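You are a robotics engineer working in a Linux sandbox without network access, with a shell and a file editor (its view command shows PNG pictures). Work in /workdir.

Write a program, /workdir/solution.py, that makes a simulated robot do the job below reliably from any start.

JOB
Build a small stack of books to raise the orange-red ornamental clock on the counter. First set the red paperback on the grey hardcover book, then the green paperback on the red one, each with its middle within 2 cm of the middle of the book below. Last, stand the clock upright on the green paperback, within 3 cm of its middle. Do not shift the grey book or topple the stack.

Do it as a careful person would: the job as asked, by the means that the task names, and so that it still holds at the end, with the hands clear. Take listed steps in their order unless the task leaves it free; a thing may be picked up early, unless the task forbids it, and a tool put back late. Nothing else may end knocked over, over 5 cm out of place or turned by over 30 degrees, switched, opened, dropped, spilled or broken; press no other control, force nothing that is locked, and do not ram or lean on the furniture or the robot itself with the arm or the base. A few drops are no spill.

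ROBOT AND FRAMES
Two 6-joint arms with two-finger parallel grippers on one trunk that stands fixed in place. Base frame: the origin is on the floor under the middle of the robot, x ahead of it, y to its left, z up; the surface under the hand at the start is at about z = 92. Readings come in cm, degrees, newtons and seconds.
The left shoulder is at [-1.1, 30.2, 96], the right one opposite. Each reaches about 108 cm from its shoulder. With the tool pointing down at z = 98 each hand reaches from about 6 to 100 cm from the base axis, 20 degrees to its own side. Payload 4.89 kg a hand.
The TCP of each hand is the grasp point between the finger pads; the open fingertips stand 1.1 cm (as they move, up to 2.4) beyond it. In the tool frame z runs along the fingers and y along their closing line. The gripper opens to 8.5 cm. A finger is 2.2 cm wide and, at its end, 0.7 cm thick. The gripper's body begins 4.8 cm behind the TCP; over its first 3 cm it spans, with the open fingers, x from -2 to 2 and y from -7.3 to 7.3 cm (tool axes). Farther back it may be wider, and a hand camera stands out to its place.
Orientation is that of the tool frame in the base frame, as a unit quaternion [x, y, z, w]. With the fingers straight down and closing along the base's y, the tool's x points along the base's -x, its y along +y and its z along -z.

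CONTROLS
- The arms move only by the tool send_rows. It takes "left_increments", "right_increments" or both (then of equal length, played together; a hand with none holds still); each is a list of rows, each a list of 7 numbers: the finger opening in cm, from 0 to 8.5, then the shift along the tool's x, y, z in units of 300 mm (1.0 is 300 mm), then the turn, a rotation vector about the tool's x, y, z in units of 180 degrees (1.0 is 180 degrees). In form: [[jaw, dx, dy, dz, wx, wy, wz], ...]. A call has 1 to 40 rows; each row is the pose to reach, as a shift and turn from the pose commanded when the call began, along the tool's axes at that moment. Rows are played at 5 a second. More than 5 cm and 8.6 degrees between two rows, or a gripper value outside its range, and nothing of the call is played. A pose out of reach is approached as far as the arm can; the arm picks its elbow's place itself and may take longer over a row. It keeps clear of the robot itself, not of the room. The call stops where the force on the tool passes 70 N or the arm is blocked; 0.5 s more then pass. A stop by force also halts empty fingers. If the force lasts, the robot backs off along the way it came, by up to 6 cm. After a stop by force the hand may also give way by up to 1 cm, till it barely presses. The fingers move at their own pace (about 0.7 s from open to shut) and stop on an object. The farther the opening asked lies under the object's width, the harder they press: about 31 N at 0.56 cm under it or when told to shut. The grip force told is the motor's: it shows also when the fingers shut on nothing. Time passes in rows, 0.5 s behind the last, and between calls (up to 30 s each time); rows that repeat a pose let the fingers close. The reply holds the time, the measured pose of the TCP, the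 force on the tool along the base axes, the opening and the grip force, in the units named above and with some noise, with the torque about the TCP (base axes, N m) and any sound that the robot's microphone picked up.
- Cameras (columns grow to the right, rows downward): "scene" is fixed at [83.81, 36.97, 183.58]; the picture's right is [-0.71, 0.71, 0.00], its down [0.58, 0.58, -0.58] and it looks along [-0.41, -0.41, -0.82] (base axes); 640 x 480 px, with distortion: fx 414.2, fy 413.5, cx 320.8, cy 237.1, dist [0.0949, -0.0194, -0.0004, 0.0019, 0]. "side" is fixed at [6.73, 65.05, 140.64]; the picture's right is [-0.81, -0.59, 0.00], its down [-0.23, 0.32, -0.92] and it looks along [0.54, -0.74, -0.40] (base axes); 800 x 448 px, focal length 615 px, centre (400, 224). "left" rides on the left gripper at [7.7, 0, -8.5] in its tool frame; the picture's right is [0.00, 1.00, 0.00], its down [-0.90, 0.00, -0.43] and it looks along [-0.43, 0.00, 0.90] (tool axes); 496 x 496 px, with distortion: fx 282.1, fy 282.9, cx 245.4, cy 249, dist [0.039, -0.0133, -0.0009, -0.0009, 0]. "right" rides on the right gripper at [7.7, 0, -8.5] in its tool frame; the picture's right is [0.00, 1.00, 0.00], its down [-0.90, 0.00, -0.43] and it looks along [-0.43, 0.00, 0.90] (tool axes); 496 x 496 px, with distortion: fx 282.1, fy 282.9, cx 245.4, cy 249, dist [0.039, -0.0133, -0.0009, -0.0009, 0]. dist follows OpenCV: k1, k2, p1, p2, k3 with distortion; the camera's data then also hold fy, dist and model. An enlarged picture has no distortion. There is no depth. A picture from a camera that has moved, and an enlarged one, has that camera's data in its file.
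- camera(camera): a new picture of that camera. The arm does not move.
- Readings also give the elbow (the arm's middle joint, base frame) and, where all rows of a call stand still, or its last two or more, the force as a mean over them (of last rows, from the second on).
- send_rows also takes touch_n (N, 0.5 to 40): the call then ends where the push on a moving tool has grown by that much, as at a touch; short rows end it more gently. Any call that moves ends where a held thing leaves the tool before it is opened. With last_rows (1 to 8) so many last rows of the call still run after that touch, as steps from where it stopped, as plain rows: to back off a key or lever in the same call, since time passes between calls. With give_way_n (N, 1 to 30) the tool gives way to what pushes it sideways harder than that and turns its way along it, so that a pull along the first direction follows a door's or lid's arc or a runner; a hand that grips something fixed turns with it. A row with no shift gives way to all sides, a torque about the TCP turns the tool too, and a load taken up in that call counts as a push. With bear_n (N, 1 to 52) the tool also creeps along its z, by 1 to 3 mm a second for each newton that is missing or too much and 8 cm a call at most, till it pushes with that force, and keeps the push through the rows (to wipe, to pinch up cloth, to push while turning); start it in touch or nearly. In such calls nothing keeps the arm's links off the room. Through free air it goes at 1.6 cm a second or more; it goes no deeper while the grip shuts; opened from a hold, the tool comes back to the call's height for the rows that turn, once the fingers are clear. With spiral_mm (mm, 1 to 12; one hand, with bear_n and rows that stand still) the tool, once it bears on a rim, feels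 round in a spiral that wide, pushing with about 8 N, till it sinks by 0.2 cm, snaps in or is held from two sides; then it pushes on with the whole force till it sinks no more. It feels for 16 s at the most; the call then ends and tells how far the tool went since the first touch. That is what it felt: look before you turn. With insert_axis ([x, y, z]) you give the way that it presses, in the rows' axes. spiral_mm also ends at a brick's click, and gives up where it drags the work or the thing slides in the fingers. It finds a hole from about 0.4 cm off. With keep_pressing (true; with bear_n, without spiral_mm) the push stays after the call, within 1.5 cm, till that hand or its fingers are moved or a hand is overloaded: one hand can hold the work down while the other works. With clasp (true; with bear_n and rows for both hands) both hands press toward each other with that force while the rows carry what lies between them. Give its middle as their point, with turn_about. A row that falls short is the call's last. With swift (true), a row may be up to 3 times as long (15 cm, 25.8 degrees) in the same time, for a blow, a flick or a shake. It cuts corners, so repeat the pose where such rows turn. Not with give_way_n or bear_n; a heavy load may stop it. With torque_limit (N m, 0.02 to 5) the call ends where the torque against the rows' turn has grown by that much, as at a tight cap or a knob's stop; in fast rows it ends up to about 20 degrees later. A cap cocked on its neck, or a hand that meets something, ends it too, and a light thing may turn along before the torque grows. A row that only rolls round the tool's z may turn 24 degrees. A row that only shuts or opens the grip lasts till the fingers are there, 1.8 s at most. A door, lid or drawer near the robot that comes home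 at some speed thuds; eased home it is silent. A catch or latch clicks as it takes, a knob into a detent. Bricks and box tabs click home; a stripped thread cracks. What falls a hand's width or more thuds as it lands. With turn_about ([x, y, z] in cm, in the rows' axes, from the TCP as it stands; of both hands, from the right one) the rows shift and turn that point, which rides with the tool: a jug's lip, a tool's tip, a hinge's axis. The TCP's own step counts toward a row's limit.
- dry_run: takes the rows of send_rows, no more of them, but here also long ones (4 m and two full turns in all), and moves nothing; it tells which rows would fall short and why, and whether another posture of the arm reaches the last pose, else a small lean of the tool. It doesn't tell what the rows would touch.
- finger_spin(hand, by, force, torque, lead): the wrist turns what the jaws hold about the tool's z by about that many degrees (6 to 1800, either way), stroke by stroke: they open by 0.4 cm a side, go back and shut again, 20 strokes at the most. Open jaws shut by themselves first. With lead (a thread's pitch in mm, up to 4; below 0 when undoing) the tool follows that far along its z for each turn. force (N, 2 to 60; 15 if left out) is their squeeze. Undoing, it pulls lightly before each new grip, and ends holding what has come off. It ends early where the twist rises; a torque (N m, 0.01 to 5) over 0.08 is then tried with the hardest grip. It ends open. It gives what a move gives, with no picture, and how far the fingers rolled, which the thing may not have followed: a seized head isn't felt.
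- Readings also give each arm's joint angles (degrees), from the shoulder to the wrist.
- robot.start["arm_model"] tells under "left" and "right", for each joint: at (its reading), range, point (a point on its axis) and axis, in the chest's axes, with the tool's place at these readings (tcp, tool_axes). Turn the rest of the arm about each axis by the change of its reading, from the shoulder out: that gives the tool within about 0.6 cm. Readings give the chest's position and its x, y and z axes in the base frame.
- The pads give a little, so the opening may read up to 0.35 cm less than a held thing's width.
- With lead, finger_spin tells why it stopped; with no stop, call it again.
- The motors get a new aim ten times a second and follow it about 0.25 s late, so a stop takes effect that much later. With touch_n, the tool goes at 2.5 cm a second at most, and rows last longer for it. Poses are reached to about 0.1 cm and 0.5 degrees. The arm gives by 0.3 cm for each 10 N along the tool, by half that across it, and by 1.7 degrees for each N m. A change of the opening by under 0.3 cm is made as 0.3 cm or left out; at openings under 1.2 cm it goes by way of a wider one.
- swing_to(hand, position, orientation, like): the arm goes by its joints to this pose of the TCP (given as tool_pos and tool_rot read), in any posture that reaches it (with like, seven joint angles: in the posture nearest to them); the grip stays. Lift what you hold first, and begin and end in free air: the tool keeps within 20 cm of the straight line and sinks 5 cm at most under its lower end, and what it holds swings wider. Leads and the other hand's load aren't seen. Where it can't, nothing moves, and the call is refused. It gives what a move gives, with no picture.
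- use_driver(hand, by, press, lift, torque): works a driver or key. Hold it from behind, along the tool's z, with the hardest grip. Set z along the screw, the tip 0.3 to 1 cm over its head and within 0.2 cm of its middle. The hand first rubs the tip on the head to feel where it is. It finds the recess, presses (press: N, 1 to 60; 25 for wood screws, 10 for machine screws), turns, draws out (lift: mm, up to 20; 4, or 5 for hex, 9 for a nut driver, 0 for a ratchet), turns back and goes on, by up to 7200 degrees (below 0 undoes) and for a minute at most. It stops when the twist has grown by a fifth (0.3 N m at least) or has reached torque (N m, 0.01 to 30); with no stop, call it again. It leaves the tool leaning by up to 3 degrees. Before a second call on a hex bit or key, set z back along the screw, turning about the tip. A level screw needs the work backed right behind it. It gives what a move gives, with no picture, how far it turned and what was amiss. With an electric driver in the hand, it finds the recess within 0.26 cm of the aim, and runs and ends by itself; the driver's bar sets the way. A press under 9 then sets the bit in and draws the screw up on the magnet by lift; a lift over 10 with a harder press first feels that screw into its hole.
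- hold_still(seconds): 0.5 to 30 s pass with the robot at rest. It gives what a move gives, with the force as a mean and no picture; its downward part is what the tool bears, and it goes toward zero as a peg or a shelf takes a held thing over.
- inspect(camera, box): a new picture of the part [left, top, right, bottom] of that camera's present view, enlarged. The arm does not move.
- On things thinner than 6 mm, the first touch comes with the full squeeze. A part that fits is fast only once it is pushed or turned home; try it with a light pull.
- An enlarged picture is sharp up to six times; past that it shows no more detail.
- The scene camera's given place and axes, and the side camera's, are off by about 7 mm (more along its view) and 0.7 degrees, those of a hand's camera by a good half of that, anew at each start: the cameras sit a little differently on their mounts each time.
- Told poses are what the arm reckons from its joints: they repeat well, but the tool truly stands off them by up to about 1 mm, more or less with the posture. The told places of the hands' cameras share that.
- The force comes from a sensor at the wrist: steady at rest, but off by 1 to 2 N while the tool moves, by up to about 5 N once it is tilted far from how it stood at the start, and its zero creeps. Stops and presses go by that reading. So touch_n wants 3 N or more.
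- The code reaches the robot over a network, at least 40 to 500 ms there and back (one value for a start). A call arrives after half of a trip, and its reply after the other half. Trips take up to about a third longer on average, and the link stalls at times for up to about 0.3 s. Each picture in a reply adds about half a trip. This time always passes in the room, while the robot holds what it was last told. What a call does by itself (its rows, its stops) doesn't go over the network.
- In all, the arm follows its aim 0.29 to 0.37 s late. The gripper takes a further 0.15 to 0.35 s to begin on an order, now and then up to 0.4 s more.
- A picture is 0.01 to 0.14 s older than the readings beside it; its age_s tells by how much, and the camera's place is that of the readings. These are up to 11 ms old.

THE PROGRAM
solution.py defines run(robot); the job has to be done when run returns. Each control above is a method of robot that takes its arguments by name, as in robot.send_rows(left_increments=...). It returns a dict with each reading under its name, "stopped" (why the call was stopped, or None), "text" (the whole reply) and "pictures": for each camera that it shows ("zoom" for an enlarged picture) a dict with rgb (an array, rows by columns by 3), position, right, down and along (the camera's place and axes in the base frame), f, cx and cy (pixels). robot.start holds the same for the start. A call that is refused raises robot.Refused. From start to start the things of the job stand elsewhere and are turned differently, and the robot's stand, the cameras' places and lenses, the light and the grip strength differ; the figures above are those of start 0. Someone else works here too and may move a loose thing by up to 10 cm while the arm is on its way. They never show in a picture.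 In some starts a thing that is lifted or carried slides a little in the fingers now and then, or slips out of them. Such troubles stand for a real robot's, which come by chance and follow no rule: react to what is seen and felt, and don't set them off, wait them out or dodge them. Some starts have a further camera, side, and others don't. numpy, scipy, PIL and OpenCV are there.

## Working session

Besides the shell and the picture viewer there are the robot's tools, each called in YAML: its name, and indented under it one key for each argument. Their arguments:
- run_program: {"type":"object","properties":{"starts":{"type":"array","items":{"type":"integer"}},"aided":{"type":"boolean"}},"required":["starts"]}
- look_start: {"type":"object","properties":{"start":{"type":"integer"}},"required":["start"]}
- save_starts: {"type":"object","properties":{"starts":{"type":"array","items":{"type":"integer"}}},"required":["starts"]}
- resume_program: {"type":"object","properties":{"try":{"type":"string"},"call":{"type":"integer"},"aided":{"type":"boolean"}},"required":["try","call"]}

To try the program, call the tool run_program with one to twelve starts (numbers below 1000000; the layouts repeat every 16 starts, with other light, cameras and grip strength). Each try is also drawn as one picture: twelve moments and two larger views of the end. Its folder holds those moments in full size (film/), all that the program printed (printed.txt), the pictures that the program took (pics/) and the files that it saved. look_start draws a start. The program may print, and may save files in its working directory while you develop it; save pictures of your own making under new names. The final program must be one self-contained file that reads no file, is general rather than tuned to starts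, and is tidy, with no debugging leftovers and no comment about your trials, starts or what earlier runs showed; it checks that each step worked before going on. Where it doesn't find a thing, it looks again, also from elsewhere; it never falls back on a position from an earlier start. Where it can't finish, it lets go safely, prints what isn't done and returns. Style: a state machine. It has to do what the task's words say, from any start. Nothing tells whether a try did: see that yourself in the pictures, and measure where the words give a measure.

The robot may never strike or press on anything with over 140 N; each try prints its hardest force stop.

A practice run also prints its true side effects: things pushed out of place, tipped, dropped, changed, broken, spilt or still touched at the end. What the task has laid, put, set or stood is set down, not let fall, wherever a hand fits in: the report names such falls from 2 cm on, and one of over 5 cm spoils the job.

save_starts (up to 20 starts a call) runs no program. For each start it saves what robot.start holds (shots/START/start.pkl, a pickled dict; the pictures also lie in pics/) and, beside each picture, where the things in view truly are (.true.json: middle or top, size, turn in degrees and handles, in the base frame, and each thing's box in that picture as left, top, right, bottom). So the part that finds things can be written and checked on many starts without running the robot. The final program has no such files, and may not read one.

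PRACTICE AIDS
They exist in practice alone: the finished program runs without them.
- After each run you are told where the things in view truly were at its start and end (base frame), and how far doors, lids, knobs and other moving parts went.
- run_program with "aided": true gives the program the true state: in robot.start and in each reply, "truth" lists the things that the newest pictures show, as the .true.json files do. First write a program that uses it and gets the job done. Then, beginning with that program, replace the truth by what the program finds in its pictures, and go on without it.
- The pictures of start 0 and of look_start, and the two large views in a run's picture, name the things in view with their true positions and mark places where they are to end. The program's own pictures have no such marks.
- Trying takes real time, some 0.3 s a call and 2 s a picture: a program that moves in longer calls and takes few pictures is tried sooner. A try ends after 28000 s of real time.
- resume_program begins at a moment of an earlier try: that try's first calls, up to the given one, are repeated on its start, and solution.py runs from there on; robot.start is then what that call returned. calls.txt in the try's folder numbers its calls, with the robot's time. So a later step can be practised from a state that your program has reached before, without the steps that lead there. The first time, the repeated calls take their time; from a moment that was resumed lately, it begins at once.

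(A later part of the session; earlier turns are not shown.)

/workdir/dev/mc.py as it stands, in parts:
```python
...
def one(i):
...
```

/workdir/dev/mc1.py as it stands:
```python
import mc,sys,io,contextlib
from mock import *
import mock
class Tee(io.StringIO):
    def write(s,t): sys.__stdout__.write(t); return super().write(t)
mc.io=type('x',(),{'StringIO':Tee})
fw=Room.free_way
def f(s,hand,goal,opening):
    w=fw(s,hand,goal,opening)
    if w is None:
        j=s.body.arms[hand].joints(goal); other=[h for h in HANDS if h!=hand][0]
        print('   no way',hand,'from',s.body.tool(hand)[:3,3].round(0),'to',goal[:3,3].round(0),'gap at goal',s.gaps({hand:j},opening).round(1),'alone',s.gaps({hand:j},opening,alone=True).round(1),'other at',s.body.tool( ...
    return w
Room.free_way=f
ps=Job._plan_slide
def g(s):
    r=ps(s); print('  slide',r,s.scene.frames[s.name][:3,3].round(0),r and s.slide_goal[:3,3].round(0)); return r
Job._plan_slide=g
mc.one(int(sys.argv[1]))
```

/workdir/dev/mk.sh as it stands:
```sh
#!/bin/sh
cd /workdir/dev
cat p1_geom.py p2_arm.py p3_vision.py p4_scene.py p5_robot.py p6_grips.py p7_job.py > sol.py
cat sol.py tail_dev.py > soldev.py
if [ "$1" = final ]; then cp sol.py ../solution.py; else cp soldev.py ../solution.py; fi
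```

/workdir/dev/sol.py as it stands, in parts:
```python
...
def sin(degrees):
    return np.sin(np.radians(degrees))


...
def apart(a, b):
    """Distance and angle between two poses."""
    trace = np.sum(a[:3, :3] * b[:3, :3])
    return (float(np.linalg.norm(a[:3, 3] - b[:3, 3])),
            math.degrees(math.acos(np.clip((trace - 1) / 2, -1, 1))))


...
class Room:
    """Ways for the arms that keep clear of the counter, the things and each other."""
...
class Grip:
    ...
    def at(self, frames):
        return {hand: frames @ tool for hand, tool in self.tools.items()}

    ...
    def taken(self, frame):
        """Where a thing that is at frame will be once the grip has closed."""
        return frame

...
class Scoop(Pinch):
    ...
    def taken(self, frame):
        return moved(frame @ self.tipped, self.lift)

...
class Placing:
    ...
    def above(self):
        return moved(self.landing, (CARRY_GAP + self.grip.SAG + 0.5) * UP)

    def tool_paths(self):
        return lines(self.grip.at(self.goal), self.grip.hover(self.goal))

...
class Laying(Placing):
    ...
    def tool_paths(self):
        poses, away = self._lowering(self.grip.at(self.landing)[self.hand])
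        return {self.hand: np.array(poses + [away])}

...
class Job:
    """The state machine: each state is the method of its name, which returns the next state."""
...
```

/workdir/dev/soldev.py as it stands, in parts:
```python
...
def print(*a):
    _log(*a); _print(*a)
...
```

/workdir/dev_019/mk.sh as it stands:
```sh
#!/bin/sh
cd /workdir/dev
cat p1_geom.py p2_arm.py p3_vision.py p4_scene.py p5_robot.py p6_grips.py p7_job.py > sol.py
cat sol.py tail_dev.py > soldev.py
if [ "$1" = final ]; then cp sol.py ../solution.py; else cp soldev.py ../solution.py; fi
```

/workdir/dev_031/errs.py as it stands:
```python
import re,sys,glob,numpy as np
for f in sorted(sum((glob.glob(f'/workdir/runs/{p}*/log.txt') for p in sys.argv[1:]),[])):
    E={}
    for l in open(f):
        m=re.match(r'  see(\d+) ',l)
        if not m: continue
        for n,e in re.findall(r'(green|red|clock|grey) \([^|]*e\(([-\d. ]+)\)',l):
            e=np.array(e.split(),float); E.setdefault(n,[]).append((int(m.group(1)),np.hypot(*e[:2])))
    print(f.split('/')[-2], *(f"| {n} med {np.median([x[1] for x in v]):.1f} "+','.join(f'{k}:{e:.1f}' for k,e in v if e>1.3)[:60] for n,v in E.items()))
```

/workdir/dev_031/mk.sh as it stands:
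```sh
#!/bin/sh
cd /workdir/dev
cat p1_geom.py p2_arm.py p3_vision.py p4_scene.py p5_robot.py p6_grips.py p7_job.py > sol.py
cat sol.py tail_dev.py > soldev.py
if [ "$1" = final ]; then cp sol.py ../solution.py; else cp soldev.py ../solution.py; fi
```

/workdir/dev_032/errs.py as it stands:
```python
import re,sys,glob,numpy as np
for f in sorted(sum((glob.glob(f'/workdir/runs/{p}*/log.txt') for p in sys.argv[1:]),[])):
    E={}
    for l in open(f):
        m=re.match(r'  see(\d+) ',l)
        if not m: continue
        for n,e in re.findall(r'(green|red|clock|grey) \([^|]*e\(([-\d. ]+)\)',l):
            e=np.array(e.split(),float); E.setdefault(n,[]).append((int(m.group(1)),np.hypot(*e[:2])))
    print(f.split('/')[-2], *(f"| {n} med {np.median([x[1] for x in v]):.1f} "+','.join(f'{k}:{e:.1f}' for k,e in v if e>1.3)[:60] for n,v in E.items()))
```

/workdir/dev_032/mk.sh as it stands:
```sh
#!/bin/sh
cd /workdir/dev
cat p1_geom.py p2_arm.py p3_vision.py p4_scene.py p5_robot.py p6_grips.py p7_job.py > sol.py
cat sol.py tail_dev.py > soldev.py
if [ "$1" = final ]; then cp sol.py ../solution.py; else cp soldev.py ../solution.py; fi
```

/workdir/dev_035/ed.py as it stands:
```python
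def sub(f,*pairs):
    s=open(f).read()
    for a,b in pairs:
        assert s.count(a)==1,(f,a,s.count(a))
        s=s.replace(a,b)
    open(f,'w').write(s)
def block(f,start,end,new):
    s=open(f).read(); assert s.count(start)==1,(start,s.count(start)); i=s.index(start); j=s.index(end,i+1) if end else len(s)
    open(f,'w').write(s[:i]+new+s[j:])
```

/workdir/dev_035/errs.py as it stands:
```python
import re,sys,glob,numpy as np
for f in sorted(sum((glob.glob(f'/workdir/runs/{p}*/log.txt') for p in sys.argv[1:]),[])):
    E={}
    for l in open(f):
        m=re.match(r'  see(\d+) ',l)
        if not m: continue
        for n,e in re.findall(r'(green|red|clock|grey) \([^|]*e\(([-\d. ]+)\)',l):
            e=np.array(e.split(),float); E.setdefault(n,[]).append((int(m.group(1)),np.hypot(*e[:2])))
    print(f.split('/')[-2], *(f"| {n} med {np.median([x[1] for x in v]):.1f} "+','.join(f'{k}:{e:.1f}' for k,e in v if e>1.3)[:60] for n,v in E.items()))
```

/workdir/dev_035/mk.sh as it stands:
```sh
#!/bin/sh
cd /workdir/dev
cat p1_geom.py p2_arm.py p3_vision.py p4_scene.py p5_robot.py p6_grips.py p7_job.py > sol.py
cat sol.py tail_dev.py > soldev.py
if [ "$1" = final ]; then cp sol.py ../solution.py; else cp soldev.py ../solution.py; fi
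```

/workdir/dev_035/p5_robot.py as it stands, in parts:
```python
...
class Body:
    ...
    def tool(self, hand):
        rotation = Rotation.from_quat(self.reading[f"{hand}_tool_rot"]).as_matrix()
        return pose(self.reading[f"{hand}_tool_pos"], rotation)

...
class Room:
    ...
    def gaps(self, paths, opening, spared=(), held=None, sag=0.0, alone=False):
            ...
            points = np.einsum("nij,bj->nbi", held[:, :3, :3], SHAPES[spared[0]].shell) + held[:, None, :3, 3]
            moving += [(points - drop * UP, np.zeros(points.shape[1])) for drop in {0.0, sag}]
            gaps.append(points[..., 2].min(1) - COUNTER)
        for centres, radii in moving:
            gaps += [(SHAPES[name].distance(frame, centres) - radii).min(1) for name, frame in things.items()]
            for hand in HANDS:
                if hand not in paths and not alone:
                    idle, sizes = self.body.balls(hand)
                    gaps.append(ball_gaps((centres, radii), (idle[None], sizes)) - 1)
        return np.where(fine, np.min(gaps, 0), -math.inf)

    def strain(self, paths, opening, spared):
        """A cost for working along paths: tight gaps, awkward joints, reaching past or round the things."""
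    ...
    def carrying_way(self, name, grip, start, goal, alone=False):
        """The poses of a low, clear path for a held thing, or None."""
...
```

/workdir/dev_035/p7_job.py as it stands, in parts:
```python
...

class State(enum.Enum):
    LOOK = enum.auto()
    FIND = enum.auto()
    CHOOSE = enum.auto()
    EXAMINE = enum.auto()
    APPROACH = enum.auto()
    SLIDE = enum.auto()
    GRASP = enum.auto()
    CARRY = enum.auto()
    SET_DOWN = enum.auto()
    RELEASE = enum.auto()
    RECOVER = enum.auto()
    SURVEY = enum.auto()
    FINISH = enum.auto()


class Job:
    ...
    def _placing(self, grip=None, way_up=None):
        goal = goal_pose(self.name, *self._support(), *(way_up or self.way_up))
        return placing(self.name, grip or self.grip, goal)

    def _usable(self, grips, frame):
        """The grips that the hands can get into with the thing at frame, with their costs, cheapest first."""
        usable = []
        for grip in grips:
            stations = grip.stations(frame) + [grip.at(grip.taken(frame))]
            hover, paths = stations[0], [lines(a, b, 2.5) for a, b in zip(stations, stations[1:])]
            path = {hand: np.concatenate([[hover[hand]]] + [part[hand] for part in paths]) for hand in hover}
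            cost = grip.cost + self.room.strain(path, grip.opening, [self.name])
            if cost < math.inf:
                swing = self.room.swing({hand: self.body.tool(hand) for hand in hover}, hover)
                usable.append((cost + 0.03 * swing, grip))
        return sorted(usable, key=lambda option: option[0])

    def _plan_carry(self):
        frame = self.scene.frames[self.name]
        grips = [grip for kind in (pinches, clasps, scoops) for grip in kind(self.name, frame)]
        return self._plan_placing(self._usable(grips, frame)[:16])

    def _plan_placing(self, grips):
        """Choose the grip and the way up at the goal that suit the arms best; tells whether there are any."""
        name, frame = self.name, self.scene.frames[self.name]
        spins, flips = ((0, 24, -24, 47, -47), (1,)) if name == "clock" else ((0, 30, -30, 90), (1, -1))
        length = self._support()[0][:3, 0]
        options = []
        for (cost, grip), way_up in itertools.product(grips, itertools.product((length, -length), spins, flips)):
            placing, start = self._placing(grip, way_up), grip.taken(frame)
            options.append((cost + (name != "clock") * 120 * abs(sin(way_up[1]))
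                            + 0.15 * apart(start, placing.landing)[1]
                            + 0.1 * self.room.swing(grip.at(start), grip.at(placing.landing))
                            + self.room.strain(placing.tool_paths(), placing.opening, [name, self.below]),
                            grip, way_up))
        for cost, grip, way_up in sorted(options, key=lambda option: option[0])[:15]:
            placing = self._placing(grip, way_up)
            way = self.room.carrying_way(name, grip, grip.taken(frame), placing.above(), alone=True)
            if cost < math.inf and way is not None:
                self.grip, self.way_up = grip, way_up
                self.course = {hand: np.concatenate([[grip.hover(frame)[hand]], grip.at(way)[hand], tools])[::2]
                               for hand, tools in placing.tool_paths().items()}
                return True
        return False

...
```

```bash
cd /workdir/dev; cat p1_geom.py p2_arm.py; cat mock.py
```

```text
"""Stack the red and the green paperback on the grey hardcover and stand the clock on top.

Lengths are in cm and angles in degrees; a pose is a 4x4 matrix in the base frame.

The things are found by fitting their outlines to the pictures.  A standing book and the clock
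are taken by their thickness with one hand, and a leaning book is first tipped up between the
fingers.  A lying book is wider than the jaws, so both hands clasp it; where they cannot get at
it, one hand slides it first.  A state machine looks at the scene after every step and chooses
the first step that is not done yet, which also makes up for things that were moved or slipped.
"""
import enum
import itertools
import math

import cv2
import numpy as np
from scipy.spatial.transform import Rotation

HANDS = ("left", "right")
AHEAD, LEFT, UP = np.eye(3)
COUNTER = 92.0
LOWER_TOPS = (COUNTER - 4, COUNTER - 8, COUNTER - 12)
OPEN = 8.5
CARRY_GAP = 2.0
CAMERA_PLACE = np.array([7.7, 0.0, -8.5])
CAMERA_AXES = np.column_stack([[0, 1, 0], [-0.90158, 0, -0.43261], [-0.43261, 0, 0.90158]])


# ------------------------------------------------------------------------------------ geometry

def unit(v):
    v = np.asarray(v, float)
    return v / np.maximum(np.linalg.norm(v, axis=-1, keepdims=True), 1e-9)


def level(v):
    """The horizontal part of a vector."""
    return np.asarray(v, float) * [1, 1, 0]


def sin(degrees):
    return np.sin(np.radians(degrees))


def cos(degrees):
    return np.cos(np.radians(degrees))


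def angle(a, b):
    return math.degrees(math.acos(np.clip(unit(a) @ unit(b), -1, 1)))


def turn(axis, degrees):
    return Rotation.from_rotvec(unit(axis) * math.radians(degrees)).as_matrix()


def axes(z, y):
    """The rotation whose z axis is z and whose y axis is nearest to y."""
    z = unit(z)
    y = unit(y - z * (y @ z))
    return np.column_stack([np.cross(y, z), y, z])


def pose(place, rotation):
    result = np.eye(4)
    result[:3, :3] = rotation
    result[:3, 3] = place
    return result


def moved(start, shift):
    return pose(start[:3, 3] + shift, start[:3, :3])


def turned(start, rotation, about):
    return pose(about + rotation @ (start[:3, 3] - about), rotation @ start[:3, :3])


def to_base(frame, points):
    return points @ frame[:3, :3].T + frame[:3, 3]


def to_frame(frame, points):
    return (points - frame[:3, 3]) @ frame[:3, :3]


def apart(a, b):
    """Distance and angle between two poses."""
    trace = np.sum(a[:3, :3] * b[:3, :3])
    return (float(np.linalg.norm(a[:3, 3] - b[:3, 3])),
            math.degrees(math.acos(np.clip((trace - 1) / 2, -1, 1))))


def near(a, b):
    distance, rotation = apart(a, b)
    return distance < 1.5 and rotation < 5


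def between(a, b, count):
    """Evenly spaced poses from a to b, without a."""
    share = np.arange(1, count + 1)[:, None] / count
    vector = Rotation.from_matrix(a[:3, :3].T @ b[:3, :3]).as_rotvec()
    poses = np.tile(np.eye(4), (count, 1, 1))
    poses[:, :3, :3] = a[:3, :3] @ Rotation.from_rotvec(share * vector).as_matrix()
    poses[:, :3, 3] = a[:3, 3] + share * (b[:3, 3] - a[:3, 3])
    return poses


def line(waypoints, step=2.0, swing=5.0):
    """Poses along straight lines through the waypoints, without the first one."""
    parts = []
    for a, b in zip(waypoints, waypoints[1:]):
        distance, rotation = apart(a, b)
        parts.append(between(a, b, max(1, math.ceil(distance / step), math.ceil(rotation / swing))))
    return np.concatenate(parts)


def lines(starts, goals, step=2.0):
    """Straight paths of equal length for one or both hands."""
    gaps = [apart(starts[hand], goal) for hand, goal in goals.items()]
    count = max(1, *(math.ceil(max(distance / step, rotation / 5)) for distance, rotation in gaps))
    return {hand: between(starts[hand], goal, count) for hand, goal in goals.items()}


def ball_gaps(a, b):
    """For each row, the least gap between two sets of balls given as (centres, radii)."""
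    squares = (np.sum(a[0] ** 2, -1)[:, :, None] + np.sum(b[0] ** 2, -1)[:, None]
               - 2 * a[0] @ b[0].transpose(0, 2, 1))
    return (np.sqrt(np.maximum(squares, 0)) - a[1][:, None] - b[1]).min((1, 2))


def box_distance(frame, half, points):
    """Signed distance of points from a box."""
    beyond = np.abs(to_frame(frame, points)) - half
    return np.linalg.norm(np.maximum(beyond, 0), axis=-1) + np.minimum(beyond.max(-1), 0)


def fingertip(opening):
    """How far the fingertips stand beyond the TCP."""
    return float(np.interp(opening, [0, 3, 5, 6.5, OPEN], [2.4, 2.35, 2.1, 1.8, 1.1]))


def camera_pose(eye, target, roll):
    """The tool pose at which its camera looks from eye at target, rolled about that line."""
    along = unit(target - eye)
    right = turn(along, roll) @ unit(np.cross(along, UP))
    rotation = np.column_stack([right, np.cross(along, right), along]) @ CAMERA_AXES.T
    return pose(eye - rotation @ CAMERA_PLACE, rotation)


# ---------------------------------------------------------------------------------------- arms

class Arm:
    """Kinematics of one arm (elbow up, wrist down) and its body as a set of balls."""

    TURNING = [0, 1, 3, 4, 5, 6]
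    WRIST, FORE, UPPER = 21, 32, 41  # the first ball of each of these parts

    def __init__(self, hand, start):
        model = start["arm_model"][hand]
        points = np.array(model["point"]) + start["chest position"]
        tcp = np.array(model["tcp"]) + start["chest position"]
        joint_axes = np.array(model["axis"])
        self.side = 1.0 if hand == "left" else -1.0
        self.limits = np.array(model["range"], float)[self.TURNING]
        self.base = points[0]
        inward = -self.side * joint_axes[1]
        self.shoulder = (points[1] - self.base) @ inward
        self.elbow = (points[3] - self.base) @ inward
        self.offset = (points[5] - self.base) @ inward
        self.upper = np.linalg.norm(np.cross(points[3] - points[1], inward))
        self.fore = np.linalg.norm(np.cross(points[4] - points[3], inward))
        self.wrist = abs((points[6] - points[5]) @ joint_axes[5])
        self.tool = abs((tcp - points[5]) @ joint_axes[6])

    def _plane(self, heading):
        zero = np.zeros_like(heading)
        out = np.stack([cos(heading), sin(heading), zero], -1)
        return out, self.side * np.stack([sin(heading), -cos(heading), zero], -1)

    def _chain(self, joints):
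        q = [joints[:, [i]] for i in range(6)]
        out, inward = self._plane(-self.side * joints[:, 0])
        elbow = self.base + self.upper * (sin(q[1]) * out + cos(q[1]) * UP)
        wrist = elbow + self.fore * (sin(q[1] + q[2]) * out + cos(q[1] + q[2]) * UP)
        pitch = q[1] + q[2] - q[3]
        link = cos(pitch) * out - sin(pitch) * UP
        z = -(cos(pitch) * UP + sin(pitch) * out) * sin(q[4]) + inward * cos(q[4])
        x = -link * cos(q[5]) + self.side * np.cross(z, link) * sin(q[5])
        tool = np.tile(np.eye(4), (len(joints), 1, 1))
        tool[:, :3, :3] = np.stack([x, np.cross(z, x), z], -1)
        tool[:, :3, 3] = wrist + self.offset * inward + self.wrist * link + self.tool * z
        return inward, elbow, wrist, link, tool

    def poses(self, joints):
        return self._chain(np.atleast_2d(joints))[-1]

    def joints(self, poses):
        """Joint angles for tool poses; nan where a pose is not comfortably in reach."""
        poses = np.asarray(poses).reshape(-1, 4, 4)
        x, z = poses[:, :3, 0], poses[:, :3, 2]
        centre = poses[:, :3, 3] - self.tool * z - self.base
        with np.errstate(invalid="ignore"):
            aside = np.arcsin(self.offset / np.hypot(centre[:, 0], centre[:, 1]))
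            heading = np.degrees(np.arctan2(centre[:, 1], centre[:, 0]) + self.side * aside)
            out, inward = self._plane(heading)
            yaw = np.degrees(np.arccos(np.sum(z * inward, -1)))
            pitch = np.degrees(np.arctan2(-np.sum(z * out, -1), -z[:, 2]))
            link = cos(pitch)[:, None] * out - sin(pitch)[:, None] * UP
            wrist = centre - self.wrist * link
            far, high = np.sum(wrist * out, -1), wrist[:, 2]
            elbow = np.degrees(np.arccos((far ** 2 + high ** 2 - self.upper ** 2 - self.fore ** 2)
                                         / (2 * self.upper * self.fore)))
            lean = np.degrees(np.arctan2(far, high) - np.arctan2(
                self.fore * sin(elbow), self.upper + self.fore * cos(elbow)))
            roll = np.degrees(np.arctan2(self.side * np.sum(x * np.cross(z, link), -1),
                                         -np.sum(x * link, -1)))
            joints = np.stack([-self.side * heading, lean, elbow, lean + elbow - pitch, yaw, roll], -1)
            fine = (np.all((joints > self.limits[:, 0] + 4) & (joints < self.limits[:, 1] - 4), -1)
                    & (elbow > 14) & (np.abs(yaw - 90) < 68) & (np.degrees(aside) < 50))
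        joints[~fine] = np.nan
        return joints

    def follow(self, poses):
        """Joint angles along a path, or None if the arm cannot follow it in one sweep."""
        joints = self.joints(poses)
        if np.isnan(joints).any() or (len(joints) > 1 and np.abs(np.diff(joints, axis=0)).max() > 30):
            return None
        return joints

    @staticmethod
    def gripper(opening):
        """Balls (x, y, z, radius) in the tool frame; the first twelve are the fingers."""
        tip, pad = fingertip(opening), opening / 2
        balls = [(x, s * (pad + 0.35), tip - back, 0.55)
                 for s in (-1, 1) for x in (-0.55, 0.55) for back in (0.55, 1.7, 2.9)]
        for s in (-1, 1):
            balls += [(0, s * (pad + 1.5), tip - 5.3, 1.7), (0, s * (4.3 + 0.13 * opening), -7.5, 1.9)]
        return np.array(balls + [(0, 0, -7.4, 2.6), (0, 0, -11, 4.0), (-3, 0, -10, 2.4),
                                 (8.2, 0, -9.6, 2.2), (5.5, 0, -11.5, 2.0)])

    def balls(self, joints, opening):
        """Centres (pose, ball, 3) and radii of the body: the gripper first, the shoulder last."""
        inward, elbow, wrist, link, tool = self._chain(np.atleast_2d(joints))
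        gripper = self.gripper(opening)
        centres = [np.einsum("nij,bj->nbi", tool[:, :3, :3], gripper[:, :3]) + tool[:, None, :3, 3]]
        radii = [gripper[:, 3]]
        bend = wrist + self.offset * inward
        head = bend + self.wrist * link
        shoulder = self.base + self.shoulder * inward
        limbs = [(head + 10 * tool[:, :3, 2], head - 2 * tool[:, :3, 2], 4.2, 4),
                 (head, bend - link, 4.2, 3),
                 (bend, wrist - inward, 4.3, 4),
                 (wrist + self.elbow * inward, elbow + self.elbow * inward, 4.2, 9),
                 (elbow + 3 * inward, elbow + (self.shoulder + 1) * inward, 6.0, 3),
                 (elbow + self.shoulder * inward, shoulder, 5.5, 8),
                 (shoulder, self.base + 0 * inward, 6.3, 3)]
        for a, b, radius, count in limbs:
            centres.append(a[:, None] + np.linspace(0, 1, count)[:, None] * (b - a)[:, None])
            radii.append(np.full(count, radius))
        return np.concatenate(centres, 1), np.concatenate(radii)
import sys,time,numpy as np,math
import sol
from sol import *
from data import shot
class Mock:
    class Refused(Exception): pass
    def __init__(s,d):
        s.start=d; s.r={k:v for k,v in d.items() if k!='pictures'}; s.arms={h:Arm(h,d) for h in HANDS}; s.rows=0; s.calls=0; s.job=None
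    def T(s,h): return pose(s.r[h+'_tool_pos'],Rotation.from_quat(s.r[h+'_tool_rot']).as_matrix())
    def send_rows(s,touch_n=None,bear_n=None,**k):
        s.r=dict(s.r); s.r['stopped']=None; s.calls+=1
        for key,rows in k.items():
            h=key.split('_')[0]; T0=s.T(h); prev=np.eye(4); assert 1<=len(rows)<=40
            if touch_n==4: rows=rows[:len(rows)//2]; s.r['stopped']='touch'
            for r in rows:
                D=pose(np.array(r[1:4])*30,Rotation.from_rotvec(np.array(r[4:])*math.pi).as_matrix()); d,a=apart(prev,D); prev=D
                assert d<5 and a<8.6,(d,a)
                q=s.arms[h].joints(T0@D)[0]
                if np.isnan(q).any(): print('   !! out of comfort',h,(T0@D)[:3,3].round(1))
                else: s.r[h+'_joint angles']=list(np.insert(q,2,0))
            T=T0@D; s.r[h+'_tool_pos']=list(T[:3,3]); s.r[h+'_tool_rot']=list(Rotation.from_matrix(T[:3,:3]).as_quat())
            s.r[h+'_grip_width']=rows[-1][0] or s.job.grip.width
        s.rows+=len(rows)
        return s.r
def truth_frames(th):
    F={}
    for n,t in th.items():
        R=turn(UP,t['yaw'])
        if n=='red': R=R@axes(AHEAD,-LEFT)
        if n=='clock': R=R@axes(LEFT,AHEAD)
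        if R[2,0]<-0.5: R=R@turn(UP,180)
        F[n]=pose(t['centre'],R)
    if 'red' in th and th['red']['centre'][2]<90: F['red']=pose(th['red']['centre'],turn(UP,142)@turn(LEFT,19)@turn(AHEAD,180))
    return F
Body.look=lambda s:[]
Body.views=lambda s,p:[]
Scene.update=lambda s,v,held=None:None
Scene.look_lower=lambda s,v:None
Scene.check_held=lambda s,n,f,a,v:s.put(n,f)
Clasp._squeeze=lambda s,b:26
def go(s,edit=None,verbose=True):
    d,th=shot(s); m=Mock(d); j=Job(m); m.job=j; j.scene.frames=truth_frames(th)
    if edit: edit(j.scene.frames)
    p0=j._plan_carry
    def plan():
        t=time.time(); ok=p0()
        if not ok: print("  no carry plan",j.name); return ok
        print(f'  plan {time.time()-t:.1f}s',j.name,j.below,type(j.grip).__name__,list(j.grip.tools),'cost',j.grip.cost,j.way_up[1:],*(np.round(t[:3,2],2) for t in j.grip.at(j.scene.frames[j.name]).values()),'land',*(np.round(t[:3,2],2) for t in j.grip.at(j._placing().landing).values()))
        return ok
    j._plan_carry=plan
    t=time.time(); j.run(); print(s,'rows',m.rows,'calls',m.calls,f'{time.time()-t:.1f}s',flush=True)
if __name__=='__main__':
    for s in sys.argv[1:]: go(int(s))
```

```bash
cd /workdir/dev; ./mk.sh; for i in 42 71 107; do echo "== $i"; timeout 250 python3 mc1.py $i 2>&1 | cut -c1-260 | head -40; done
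```

```text
== 42
  plan 0.7s red grey Pinch ['right'] cost 0.0 (0, 1) [ 0.  0. -1.] land [ 0.82  0.   -0.57]
  plan 0.2s green red Clasp ['left', 'right'] cost 28.335488868157764 (0, 1) [-0.17  0.05 -0.98] [ 0.33 -0.1  -0.94] land [-0.17 -0.   -0.98] [ 0.34  0.   -0.94]
   no way right from [ 44. -24. 119.] to [ 53.  15. 101.] gap at goal [0.7] alone [5.4] other at [ 74.   8. 101.] j [ -10.  -27.  112.   98.   61. -114.] [[  46.   32.   73.  114.  108. -118.]]
APPROACH: there is no clear way for the hands
  plan 0.2s green red Clasp ['left', 'right'] cost 28.335488868157764 (0, 1) [-0.17  0.05 -0.98] [ 0.33 -0.1  -0.94] land [-0.17 -0.   -0.98] [ 0.34  0.   -0.94]
   no way right from [ 44. -24. 119.] to [ 53.  15. 101.] gap at goal [0.7] alone [5.4] other at [ 74.   8. 101.] j [ -10.  -27.  112.   98.   61. -114.] [[  46.   32.   73.  114.  108. -118.]]
APPROACH: there is no clear way for the hands
  plan 0.2s green red Clasp ['left', 'right'] cost 28.335488868157764 (0, 1) [-0.17  0.05 -0.98] [ 0.33 -0.1  -0.94] land [-0.17 -0.   -0.98] [ 0.34  0.   -0.94]
   no way right from [ 44. -24. 119.] to [ 53.  15. 101.] gap at goal [0.7] alone [5.4] other at [ 74.   8. 101.] j [ -10.  -27.  112.   98.   61. -114.] [[  46.   32.   73.  114.  108. -118.]]
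APPROACH: there is no clear way for the hands
  plan 0.2s green red Clasp ['left', 'right'] cost 28.335488868157764 (0, 1) [-0.17  0.05 -0.98] [ 0.33 -0.1  -0.94] land [-0.17 -0.   -0.98] [ 0.34  0.   -0.94]
   no way right from [ 44. -24. 119.] to [ 53.  15. 101.] gap at goal [0.7] alone [5.4] other at [ 74.   8. 101.] j [ -10.  -27.  112.   98.   61. -114.] [[  46.   32.   73.  114.  108. -118.]]
APPROACH: there is no clear way for the hands
  plan 0.2s green red Clasp ['left', 'right'] cost 28.335488868157764 (0, 1) [-0.17  0.05 -0.98] [ 0.33 -0.1  -0.94] land [-0.17 -0.   -0.98] [ 0.34  0.   -0.94]
   no way right from [ 44. -24. 119.] to [ 53.  15. 101.] gap at goal [0.7] alone [5.4] other at [ 74.   8. 101.] j [ -10.  -27.  112.   98.   61. -114.] [[  46.   32.   73.  114.  108. -118.]]
APPROACH: there is no clear way for the hands
  plan 0.2s green red Clasp ['left', 'right'] cost 28.335488868157764 (0, 1) [-0.17  0.05 -0.98] [ 0.33 -0.1  -0.94] land [-0.17 -0.   -0.98] [ 0.34  0.   -0.94]
   no way right from [ 44. -24. 119.] to [ 53.  15. 101.] gap at goal [0.7] alone [5.4] other at [ 74.   8. 101.] j [ -10.  -27.  112.   98.   61. -114.] [[  46.   32.   73.  114.  108. -118.]]
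APPROACH: there is no clear way for the hands
  plan 0.2s green red Clasp ['left', 'right'] cost 28.335488868157764 (0, 1) [-0.17  0.05 -0.98] [ 0.33 -0.1  -0.94] land [-0.17 -0.   -0.98] [ 0.34  0.   -0.94]
   no way right from [ 44. -24. 119.] to [ 53.  15. 101.] gap at goal [0.7] alone [5.4] other at [ 74.   8. 101.] j [ -10.  -27.  112.   98.   61. -114.] [[  46.   32.   73.  114.  108. -118.]]
APPROACH: there is no clear way for the hands
  plan 0.2s green red Clasp ['left', 'right'] cost 28.335488868157764 (0, 1) [-0.17  0.05 -0.98] [ 0.33 -0.1  -0.94] land [-0.17 -0.   -0.98] [ 0.34  0.   -0.94]
   no way right from [ 44. -24. 119.] to [ 53.  15. 101.] gap at goal [0.7] alone [5.4] other at [ 74.   8. 101.] j [ -10.  -27.  112.   98.   61. -114.] [[  46.   32.   73.  114.  108. -118.]]
APPROACH: there is no clear way for the hands
  plan 0.2s green red Clasp ['left', 'right'] cost 28.335488868157764 (0, 1) [-0.17  0.05 -0.98] [ 0.33 -0.1  -0.94] land [-0.17 -0.   -0.98] [ 0.34  0.   -0.94]
   no way right from [ 44. -24. 119.] to [ 53.  15. 101.] gap at goal [0.7] alone [5.4] other at [ 74.   8. 101.] j [ -10.  -27.  112.   98.   61. -114.] [[  46.   32.   73.  114.  108. -118.]]
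APPROACH: there is no clear way for the hands
  plan 0.2s green red Clasp ['left', 'right'] cost 28.335488868157764 (0, 1) [-0.17  0.05 -0.98] [ 0.33 -0.1  -0.94] land [-0.17 -0.   -0.98] [ 0.34  0.   -0.94]
   no way right from [ 44. -24. 119.] to [ 53.  15. 101.] gap at goal [0.7] alone [5.4] other at [ 74.   8. 101.] j [ -10.  -27.  112.   98.   61. -114.] [[  46.   32.   73.  114.  108. -118.]]
APPROACH: there is no clear way for the hands
  plan 0.2s green red Clasp ['left', 'right'] cost 28.335488868157764 (0, 1) [-0.17  0.05 -0.98] [ 0.33 -0.1  -0.94] land [-0.17 -0.   -0.98] [ 0.34  0.   -0.94]
   no way right from [ 44. -24. 119.] to [ 53.  15. 101.] gap at goal [0.7] alone [5.4] other at [ 74.   8. 101.] j [ -10.  -27.  112.   98.   61. -114.] [[  46.   32.   73.  114.  108. -118.]]
APPROACH: there is no clear way for the hands
  plan 0.2s green red Clasp ['left', 'right'] cost 28.335488868157764 (0, 1) [-0.17  0.05 -0.98] [ 0.33 -0.1  -0.94] land [-0.17 -0.   -0.98] [ 0.34  0.   -0.94]
   no way right from [ 44. -24. 119.] to [ 53.  15. 101.] gap at goal [0.7] alone [5.4] other at [ 74.   8. 101.] j [ -10.  -27.  112.   98.   61. -114.] [[  46.   32.   73.  114.  108. -118.]]
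APPROACH: there is no clear way for the hands
done: the red paperback is on the grey hardcover, 0.0 cm from its middle
not done: the green paperback is not on the middle of the red paperback
not done: the clock is not on the middle of the green paperback
== 71
  plan 7.6s red grey Clasp ['left', 'right'] cost 24.358660264004094 (90, 1) [ 0.47  0.18 -0.87] [-0.32 -0.12 -0.94] land [ 0.5  -0.   -0.87] [-0.34  0.   -0.94]
   no way left from [ 49.  23. 117.] to [ 34. -21. 101.] gap at goal [0.8] alone [5.1] other at [ 49. -21. 117.] j [-14.   4.  88.  50.  49. -36.] [[ 65.  29.  79. 110. 120. -95.]]
   no way left from [ 49.  23. 117.] to [ 34. -21. 101.] gap at goal [2.2] alone [5.1] other at [ 49. -15. 101.] j [-14.   4.  88.  50.  49. -36.] [[ 65.  29.  79. 110. 120. -95.]]
APPROACH: there is no clear way for the hands
  plan 7.7s red grey Clasp ['left', 'right'] cost 24.358660264004094 (90, 1) [ 0.47  0.18 -0.87] [-0.32 -0.12 -0.94] land [ 0.5  -0.   -0.87] [-0.34  0.   -0.94]
  no carry plan green
  slide True [59. 23. 94.] [64. 23. 94.]
  no carry plan green
  slide True [64. 23. 94.] [59. 23. 94.]
  no carry plan green
  slide True [59. 23. 94.] [64. 23. 94.]
  no carry plan green
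  slide True [64. 23. 94.] [59. 23. 94.]
  no carry plan green
  slide True [59. 23. 94.] [64. 23. 94.]
  no carry plan green
  slide True [64. 23. 94.] [59. 23. 94.]
done: the red paperback is on the grey hardcover, 0.0 cm from its middle
not done: the green paperback is not on the middle of the red paperback
not done: the clock is not on the middle of the green paperback
15 rows 573 calls 63 69.8s
== 107
  plan 4.9s red grey Clasp ['left', 'right'] cost 25.05951741158781 (90, 1) [ 0.64 -0.08 -0.77] [-0.17  0.02 -0.98] land [ 0.64 -0.   -0.77] [-0.17  0.   -0.98]
  no carry plan green
  slide True [59. 18. 94.] [64. 18. 94.]
  no carry plan green
  slide True [64. 18. 94.] [59. 18. 94.]
  no carry plan green
  slide True [59. 18. 94.] [64. 18. 94.]
  no carry plan green
  slide True [64. 18. 94.] [59. 18. 94.]
  no carry plan green
  slide True [59. 18. 94.] [64. 18. 94.]
  no carry plan green
  slide True [64. 18. 94.] [59. 18. 94.]
done: the red paperback is on the grey hardcover, 0.0 cm from its middle
not done: the green paperback is not on the middle of the red paperback
not done: the clock is not on the middle of the green paperback
1 rows 569 calls 61 56.8s
```

```bash
cd /workdir/dev; cat > x5.py <<'E'
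import mc,sys,io,contextlib
from mock import *
class Tee(io.StringIO):
    def write(s,t): sys.__stdout__.write(t); return super().write(t)
mc.io=type('x',(),{'StringIO':Tee})
cw=Room.carrying_way
def f(s,name,grip,start,goal,alone=False):
    w=cw(s,name,grip,start,goal,alone)
    if w is None: print('  no carry way',name,'turn',round(apart(start,goal)[1]),'cost',round(grip.cost))
    return w
Room.carrying_way=f
def g(s): sys.exit()
Job._plan_slide=g
mc.one(int(sys.argv[1]))
E
timeout 200 python3 x5.py 107 | cut -c1-200 | head -50; ls /workdir | head -60 | tr '\n' ' '; cat story.py
```

```text
  no carry way red turn 83 cost 25
  no carry way red turn 83 cost 17
  no carry way red turn 83 cost 21
  no carry way red turn 53 cost 25
  no carry way red turn 113 cost 25
  no carry way red turn 53 cost 17
  no carry way red turn 113 cost 17
  no carry way red turn 53 cost 21
  no carry way red turn 113 cost 21
  plan 4.7s red grey Clasp ['left', 'right'] cost 25.05951741158781 (90, 1) [ 0.64 -0.08 -0.77] [-0.17  0.02 -0.98] land [ 0.64 -0.   -0.77] [-0.17  0.   -0.98]
  no carry way green turn 92 cost 4
  no carry way green turn 92 cost 12
  no carry way green turn 92 cost 8
  no carry way green turn 88 cost 4
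  no carry way green turn 92 cost 3
  no carry way green turn 88 cost 12
  no carry way green turn 92 cost 4
  no carry way green turn 88 cost 8
  no carry way green turn 92 cost 7
  no carry way green turn 92 cost 24
  no carry way green turn 88 cost 3
  no carry way green turn 92 cost 24
  no carry way green turn 88 cost 4
  no carry way green turn 92 cost 24
  no carry way green turn 92 cost 28
  no carry plan green
dev dev_019 dev_031 dev_032 dev_035 pics runs shots solution.py start0 summ.py import re,sys,glob,pickle,numpy as np
for f in sorted(sum((glob.glob(f'/workdir/runs/{p}*/log.txt') for p in sys.argv[1:]),[])):
    out=[];prev={};d=f.rsplit('/',1)[0]
    for l in open(f):
        m=re.match(r'   plan \S+ (\w+) (\w+) (\w+)',l)
        if m: out.append(f'{m[1]}>{m[2]}:{m[3][0]}')
        if re.match(r'(GRASP|RELEASE|SLIDE) ',l): out.append(l[0].lower() if l[0]!='R' else 'rel')
        if re.match(r'[A-Z_]+: ',l): out.append('!'+l[:40].strip())
        m=re.match(r'  see(\d+) ',l)
        if m:
            st=pickle.load(open(f'{d}/see{m[1]}.pkl','rb'))
            for n,t in st['truth'].items():
                c=np.array(t['centre'])
                if n in prev and n!=st['held'] and prev[n][1]!=n and np.linalg.norm(c-prev[n][0])>0.8: out.append(f'[{n} moved {np.linalg.norm(c-prev[n][0]):.1f}@{m[1]}]')
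                prev[n]=(c,st['held'])
    print(d.split('/')[-1],*out)
```

```bash
cd /workdir/dev; cat > x6.py <<'E'
from ed import *
sub('p5_robot.py',("(idle[None], sizes)) - 1)","(idle[None], sizes)) - 0.4)"))
sub('p7_job.py',
("""        options = []
        for (cost, grip), way_up in itertools.product(grips, itertools.product((length, -length), spins, flips)):
            placing, start = self._placing(grip, way_up), grip.taken(frame)
            options.append((cost + (name != "clock") * 120 * abs(sin(way_up[1]))
                            + 0.15 * apart(start, placing.landing)[1]
                            + 0.1 * self.room.swing(grip.at(start), grip.at(placing.landing))
                            + self.room.strain(placing.tool_paths(), placing.opening, [name, self.below]),
                            grip, way_up))
        for cost, grip, way_up in sorted(options, key=lambda option: option[0])[:15]:
            placing = self._placing(grip, way_up)
            way = self.room.carrying_way(name, grip, grip.taken(frame), placing.above(), alone=True)
            if cost < math.inf and way is not None:
""",
"""        options = []
        for way_up in itertools.product((length, -length), spins, flips):
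            options += cheapest([(cost + self._placing_cost(grip, way_up), grip, way_up) for cost, grip in grips], 6)
        for _, grip, way_up in cheapest(options, 30):
            placing = self._placing(grip, way_up)
            way = self.room.carrying_way(name, grip, grip.taken(frame), placing.above(), alone=True)
            if way is not None:
"""),
("""    def _plan_placing(self, grips):
""",
"""    def _placing_cost(self, grip, way_up):
        placing, start = self._placing(grip, way_up), grip.taken(self.scene.frames[self.name])
        return ((self.name != "clock") * 120 * abs(sin(way_up[1])) + 0.15 * apart(start, placing.landing)[1]
                + 0.1 * self.room.swing(grip.at(start), grip.at(placing.landing))
                + self.room.strain(placing.tool_paths(), placing.opening, [self.name, self.below]))

    def _plan_placing(self, grips):
"""),
("""            if cost < math.inf:
                swing = self.room.swing({hand: self.body.tool(hand) for hand in hover}, hover)
                usable.append((cost + 0.03 * swing, grip))
        return sorted(usable, key=lambda option: option[0])
""",
"""            if cost < math.inf:
                swing = self.room.swing({hand: self.body.tool(hand) for hand in hover}, hover)
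                usable.append((cost + 0.03 * swing, grip))
        return cheapest(usable, 16)
"""),
("""self._usable(grips, frame)[:16])""","""self._usable(grips, frame))"""),
('''"""The grips that the hands can get into with the thing at frame, with their costs, cheapest first."""''',
 '''"""The best grips that the hands can get into with the thing at frame, each after its cost."""'''),
("""class State(enum.Enum):""",
'''def cheapest(options, count):
    """The best few of some options that each begin with their cost; an infinite cost rules one out."""
    return sorted((option for option in options if option[0] < math.inf), key=lambda option: option[0])[:count]


class State(enum.Enum):'''),
)
E
python3 x6.py && ./mk.sh && awk 'length>120' p*.py; (for i in 42 107; do echo "== $i"; timeout 250 python3 mc1.py $i 2>&1 | cut -c1-200 | head -12; done) & (echo == 71;  timeout 250 python3 mc1.py 71 2>&1 | cut -c1-200 | head -12; python3 mock.py 0 6 | cut -c1-200) > /tmp/o2.txt; wait; cat /tmp/o2.txt
```

```text
== 42
  plan 0.7s red grey Pinch ['right'] cost 0.0 (0, 1) [ 0.  0. -1.] land [ 0.82  0.   -0.57]
  plan 0.2s green red Clasp ['left', 'right'] cost 28.335488868157764 (0, 1) [-0.17  0.05 -0.98] [ 0.33 -0.1  -0.94] land [-0.17 -0.   -0.98] [ 0.34  0.   -0.94]
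  plan 0.3s clock green Pinch ['right'] cost 0.0 (47, 1) [ 0.  0. -1.] land [ 0.  0. -1.]
done: the red paperback is on the grey hardcover, 0.0 cm from its middle
done: the green paperback is on the red paperback, 0.0 cm from its middle
done: the clock is on the green paperback, 0.0 cm from its middle
1 rows 461 calls 41 2.2s
== 107
  plan 4.9s red grey Clasp ['left', 'right'] cost 25.05951741158781 (90, 1) [ 0.64 -0.08 -0.77] [-0.17  0.02 -0.98] land [ 0.64 -0.   -0.77] [-0.17  0.   -0.98]
  plan 12.6s green red Clasp ['left', 'right'] cost 4.009137594713567 (90, 1) [-0.02 -0.5  -0.87] [ 0.01  0.34 -0.94] land [-0.   -0.5  -0.87] [ 0.    0.34 -0.94]
  plan 0.3s clock green Pinch ['right'] cost 0.0 (47, 1) [ 0.  0. -1.] land [ 0.  0. -1.]
done: the red paperback is on the grey hardcover, 0.0 cm from its middle
done: the green paperback is on the red paperback, 0.0 cm from its middle
done: the clock is on the green paperback, 0.0 cm from its middle
1 rows 607 calls 49 18.9s
== 71
  plan 7.2s red grey Clasp ['left', 'right'] cost 24.358660264004094 (90, 1) [ 0.47  0.18 -0.87] [-0.32 -0.12 -0.94] land [ 0.5  -0.   -0.87] [-0.34  0.   -0.94]
  plan 12.2s green red Clasp ['left', 'right'] cost 4.009137594713567 (90, 1) [-0.02 -0.5  -0.87] [ 0.01  0.34 -0.94] land [-0.   -0.5  -0.87] [ 0.    0.34 -0.94]
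  plan 0.3s clock green Pinch ['right'] cost 4.800000000000001 (47, 1) [ 0.06  0.2  -0.98] land [ 0.14  0.15 -0.98]
done: the red paperback is on the grey hardcover, 0.0 cm from its middle
done: the green paperback is on the red paperback, 0.0 cm from its middle
done: the clock is on the green paperback, 0.0 cm from its middle
15 rows 571 calls 48 20.8s
  plan 0.6s red grey Pinch ['right'] cost 0.0 (0, 1) [ 0.  0. -1.] land [ 0.82  0.   -0.57]
  plan 0.3s green red Clasp ['left', 'right'] cost 4.009137594713567 (0, 1) [-0.02 -0.5  -0.87] [ 0.01  0.34 -0.94] land [-0.   -0.5  -0.87] [ 0.    0.34 -0.94]
  plan 0.3s clock green Pinch ['right'] cost 0.0 (47, 1) [ 0.  0. -1.] land [ 0.  0. -1.]
done: the red paperback is on the grey hardcover, 0.0 cm from its middle
done: the green paperback is on the red paperback, 0.0 cm from its middle
done: the clock is on the green paperback, 0.0 cm from its middle
0 rows 519 calls 43 2.3s
  plan 2.5s red grey Scoop ['right'] cost 79.04801500414669 (0, -1) [-0.62 -0.79 -0.  ] land [ 0.   -0.82 -0.57]
  plan 0.3s green red Clasp ['left', 'right'] cost 4.009137594713567 (0, 1) [-0.02 -0.5  -0.87] [ 0.01  0.34 -0.94] land [ 0.   -0.5  -0.87] [-0.    0.34 -0.94]
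  plan 0.3s clock green Pinch ['right'] cost 0.0 (47, 1) [ 0.  0. -1.] land [ 0.  0. -1.]
done: the red paperback is on the grey hardcover, 0.0 cm from its middle
done: the green paperback is on the red paperback, 0.0 cm from its middle
done: the clock is on the green paperback, 0.0 cm from its middle
6 rows 728 calls 58 5.4s
```

```bash
cd /workdir/dev; ls ../runs | tail -5; python3 story.py 036; python3 errs.py 036 | tail -20; grep -v '^  see' ../runs/036*1/log.txt | cut -c1-170 | head -90
```

```text
035_start109
035_start110
035_start111
036_start1
036_start9
036_start1 red>grey:P g rel green>red:P s [green moved 7.1@8] green>red:C g !GRASP: the fingers met something on thei green>red:C !APPROACH: there is no clear way for the green>red:C g rel clock>green:P g rel
036_start9 red>grey:P g rel green>red:P s [green moved 7.3@8] green>red:C g rel clock>green:P g rel
036_start1 | green med 0.1  | red med 0.1  | clock med 0.2  | grey med 0.2 
036_start9 | green med 0.7  | red med 0.4  | clock med 0.2  | grey med 0.4 
SURVEY None
  #1 t6.8 rows 15 l[49.14, 18.01, 116.79] F[-0.3, 0.9, 1.4] w8.51  
  #2 t10.7 rows 14 r[48.79, -24.71, 118.09] F[0.0, -0.7, -0.4] w8.51  
LOOK None
CHOOSE None
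   plan 0.7s red grey Pinch ['right'] cost 0.0 (0, -1) [-0. -0. -1.]
APPROACH red
  #7 t18.2 rows 13 r[48.65, -34.15, 114.87] F[-0.1, -0.9, 1.4] w6.44  
GRASP red
  #12 t22.4 rows 1 r[48.69, -34.02, 114.88] F[0.1, -0.8, 0.3] w6.44  
  #13 t27.1 rows 18 r[48.79, -34.13, 105.94] F[0.7, -0.4, 0.8] w6.4  
  #14 t29.2 rows 3 r[48.77, -34.12, 105.96] F[-0.3, -0.1, 0.6] w3.74  
CARRY red
  #15 t34.1 rows 18 r[47.17, -16.94, 113.48] F[-1.7, 0.4, -1.6] w3.74  
     in hand [ 5.  0. -0.] [-1.    0.   -0.01]
CARRY red
  #20 t40.3 rows 11 r[46.45, -3.99, 109.51] F[-1.8, 2.2, -0.7] w3.74  
     in hand [ 5.1  0.  -0. ] [-1.    0.   -0.01]
SET_DOWN red
  #25 t43.8 rows 2 r[46.54, -3.77, 108.26] F[-2.2, 3.1, -0.4] w3.74  
  #26 t49.0 rows 27 r[46.48, -3.75, 104.5] F[-1.9, 2.9, 1.6] w3.74 stopped in row 22 (right hand): the force on the tool changed by as much as was asked; the commanded po
     in hand [ 5.1  0.  -0. ] [-1.    0.   -0.01]
RELEASE red
  #31 t53.2 rows 3 r[46.45, -3.75, 104.48] F[-3.2, 2.6, 1.1] w6.03  
  #32 t60.4 rows 31 r[38.56, -3.79, 100.68] F[-2.0, 2.8, 1.8] w5.99  
  #33 t62.4 rows 5 r[36.49, -3.78, 107.61] F[-1.3, 2.4, 1.4] w5.99  
SURVEY red
  #34 t66.8 rows 17 r[44.54, -23.23, 118.93] F[-0.7, 0.6, -0.3] w8.51  
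LOOK red
CHOOSE red
   plan 0.1s green red Press ['left'] cost 0.0 (0, -1) [-0. -0. -1.]
APPROACH green
  #39 t74.2 rows 21 l[58.83, 18.11, 103.13] F[-0.1, -0.5, -0.6] w8.51  
SLIDE green
  #44 t77.4 rows 1 l[58.92, 18.11, 103.1] F[-0.8, -0.1, -0.1] w8.51  
  #45 t81.0 rows 13 l[58.87, 18.03, 96.79] F[0.0, 0.1, -0.2] w8.51  
  #46 t82.9 rows 8 l[59.01, 17.86, 96.1] F[0.0, -0.1, 0.3] w8.51 stopped in row 5 (left hand): the force on the tool changed by as much as was asked; the commanded pose n
  #47 t87.9 rows 20 l[64.65, 13.41, 96.01] F[-2.1, 2.6, 17.7] w8.58  
SURVEY green
  #48 t90.3 rows 7 l[64.56, 13.33, 102.19] F[0.0, 0.3, -0.9] w8.51  
  #49 t93.1 rows 9 l[46.37, 15.65, 119.35] F[0.0, 0.8, 0.3] w8.51  
LOOK green
CHOOSE green
   plan 0.2s green red Clasp ['left', 'right'] cost 23.01201016048332 (0, 1) [-0.17  0.   -0.98] [ 0.5  -0.   -0.87]
APPROACH green
  #54 t100.9 rows 23 l[75.76, 13.47, 101.24] F[0.1, -0.4, 0.1] w8.51  
  #55 t105.3 rows 17 r[53.12, 13.27, 101.04] F[-1.2, 1.0, 1.2] w8.51  
GRASP green
  #60 t108.5 rows 1 l[75.76, 13.48, 101.16] F[0.5, 0.1, 0.1] w8.51 r[53.13, 13.25, 101.04] F[-1.1, 0.6, 1.4] w8.51  ['right hand out of reach, approached as far as the ar
  #61 t109.8 rows 15 l[75.72, 13.49, 100.24] F[-0.3, 0.0, 0.2] w8.51 r[53.13, 13.27, 100.75] F[-1.4, 1.0, 1.1] w8.51  ['right hand out of reach, approached as far as the 
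GRASP: the fingers met something on their way to the green paperback
RECOVER green
SURVEY green
  #66 t115.8 rows 15 l[48.9, 16.64, 126.08] F[-0.5, -0.3, 1.6] w8.51  
  #67 t122.6 rows 29 r[46.31, -23.3, 119.33] F[-0.1, -0.2, -0.6] w8.51  
  #68 t124.7 rows 5 l[48.98, 17.02, 118.1] F[-0.5, 0.0, 0.7] w8.51  
LOOK green
CHOOSE green
   plan 0.2s green red Clasp ['left', 'right'] cost 23.08657524306433 (0, 1) [-0.17  0.   -0.98] [ 0.5  -0.   -0.87]
APPROACH green
  #73 t130.6 rows 14 l[75.61, 13.38, 101.13] F[0.4, -0.7, -0.4] w8.51  
APPROACH: there is no clear way for the hands
RECOVER green
SURVEY green
  #78 t135.8 rows 11 l[49.28, 18.13, 116.72] F[0.1, 1.3, 1.3] w8.51  
LOOK green
CHOOSE green
   plan 0.2s green red Clasp ['left', 'right'] cost 23.03333576670547 (0, 1) [-0.17  0.   -0.98] [ 0.5  -0.   -0.87]
APPROACH green
  #83 t141.3 rows 11 l[75.58, 13.52, 101.16] F[0.0, -0.2, -0.8] w8.51  
  #84 t147.3 rows 25 r[52.99, 13.5, 101.14] F[-0.8, 0.7, 1.1] w8.51  
GRASP green
  #89 t150.4 rows 1 l[75.68, 13.49, 101.16] F[0.2, -0.5, 0.0] w8.51 r[52.91, 13.61, 100.97] F[-0.8, 1.1, 1.2] w8.51  
  #90 t154.6 rows 15 l[75.6, 13.48, 94.28] F[0.0, -0.3, -0.1] w8.51 r[52.94, 13.67, 93.99] F[-1.2, 1.8, 1.2] w8.51  
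  #91 t156.2 rows 3 l[75.59, 13.48, 94.27] F[-0.3, 0.0, -0.1] w8.51 r[52.94, 13.67, 94.0] F[-1.2, 1.6, 1.1] w8.51  
  #92 t158.4 rows 6 l[74.34, 13.49, 94.25] F[4.5, -1.4, -1.1] w8.51 r[54.18, 13.72, 93.98] F[-6.7, 1.8, 2.4] w8.51  
  #93 t160.0 rows 3 l[74.3, 13.59, 94.31] F[16.8, -0.4, -1.8] w8.51 r[54.18, 13.81, 93.99] F[-17.6, 0.3, 3.1] w8.55  
  #94 t161.7 rows 3 l[74.29, 13.65, 94.41] F[21.6, -0.2, -2.4] w8.51 r[54.17, 13.84, 93.99] F[-23.3, 0.3, 3.4] w8.55  
  #95 t163.3 rows 3 l[74.26, 13.63, 94.32] F[23.9, 0.5, -2.5] w8.51 r[54.17, 13.84, 93.99] F[-25.5, 0.0, 3.5] w8.55  
CARRY green
  #96 t167.5 rows 16 l[72.19, 11.07, 99.99] F[23.0, 0.0, -1.6] w8.51 r[52.08, 11.27, 99.37] F[-23.7, 1.1, -1.1] w8.55  
  #97 t171.7 rows 16 l[68.24, 6.44, 104.12] F[24.4, -0.6, -1.8] w8.51 r[48.14, 6.55, 103.76] F[-24.8, 2.6, 0.2] w8.55  
  #98 t175.9 rows 16 l[63.55, 1.06, 104.01] F[25.8, -1.2, -1.5] w8.51 r[43.49, 1.11, 103.47] F[-26.3, 1.6, -0.5] w8.55  
  #99 t180.1 rows 16 l[59.55, -3.79, 103.41] F[26.8, -0.4, -1.8] w8.51 r[39.48, -3.7, 103.12] F[-27.4, 1.8, 0.6] w8.55  
     in hand [9.9 0.  0.8] [-10.2   0.1   0.5] [-0.15  0.01 -0.99] [ 0.49  0.01 -0.87]
SET_DOWN green
  #104 t185.2 rows 4 l[59.56, -3.85, 102.12] F[28.3, -1.3, -1.7] w8.51 r[39.49, -3.83, 101.84] F[-28.6, 1.9, 0.4] w8.55  
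  #105 t187.8 rows 14 l[59.61, -3.82, 100.92] F[1.1, -0.1, -1.1] w8.51 r[39.46, -3.8, 100.65] F[-3.0, 1.6, 0.5] w8.51 stopped in row 9 (right hand): the force on the tool
     in hand [ 9.9 -0.   0.8] [-10.3  -0.    0.5] [-0.15  0.04 -0.99] [ 0.5   0.04 -0.87]
RELEASE green
```

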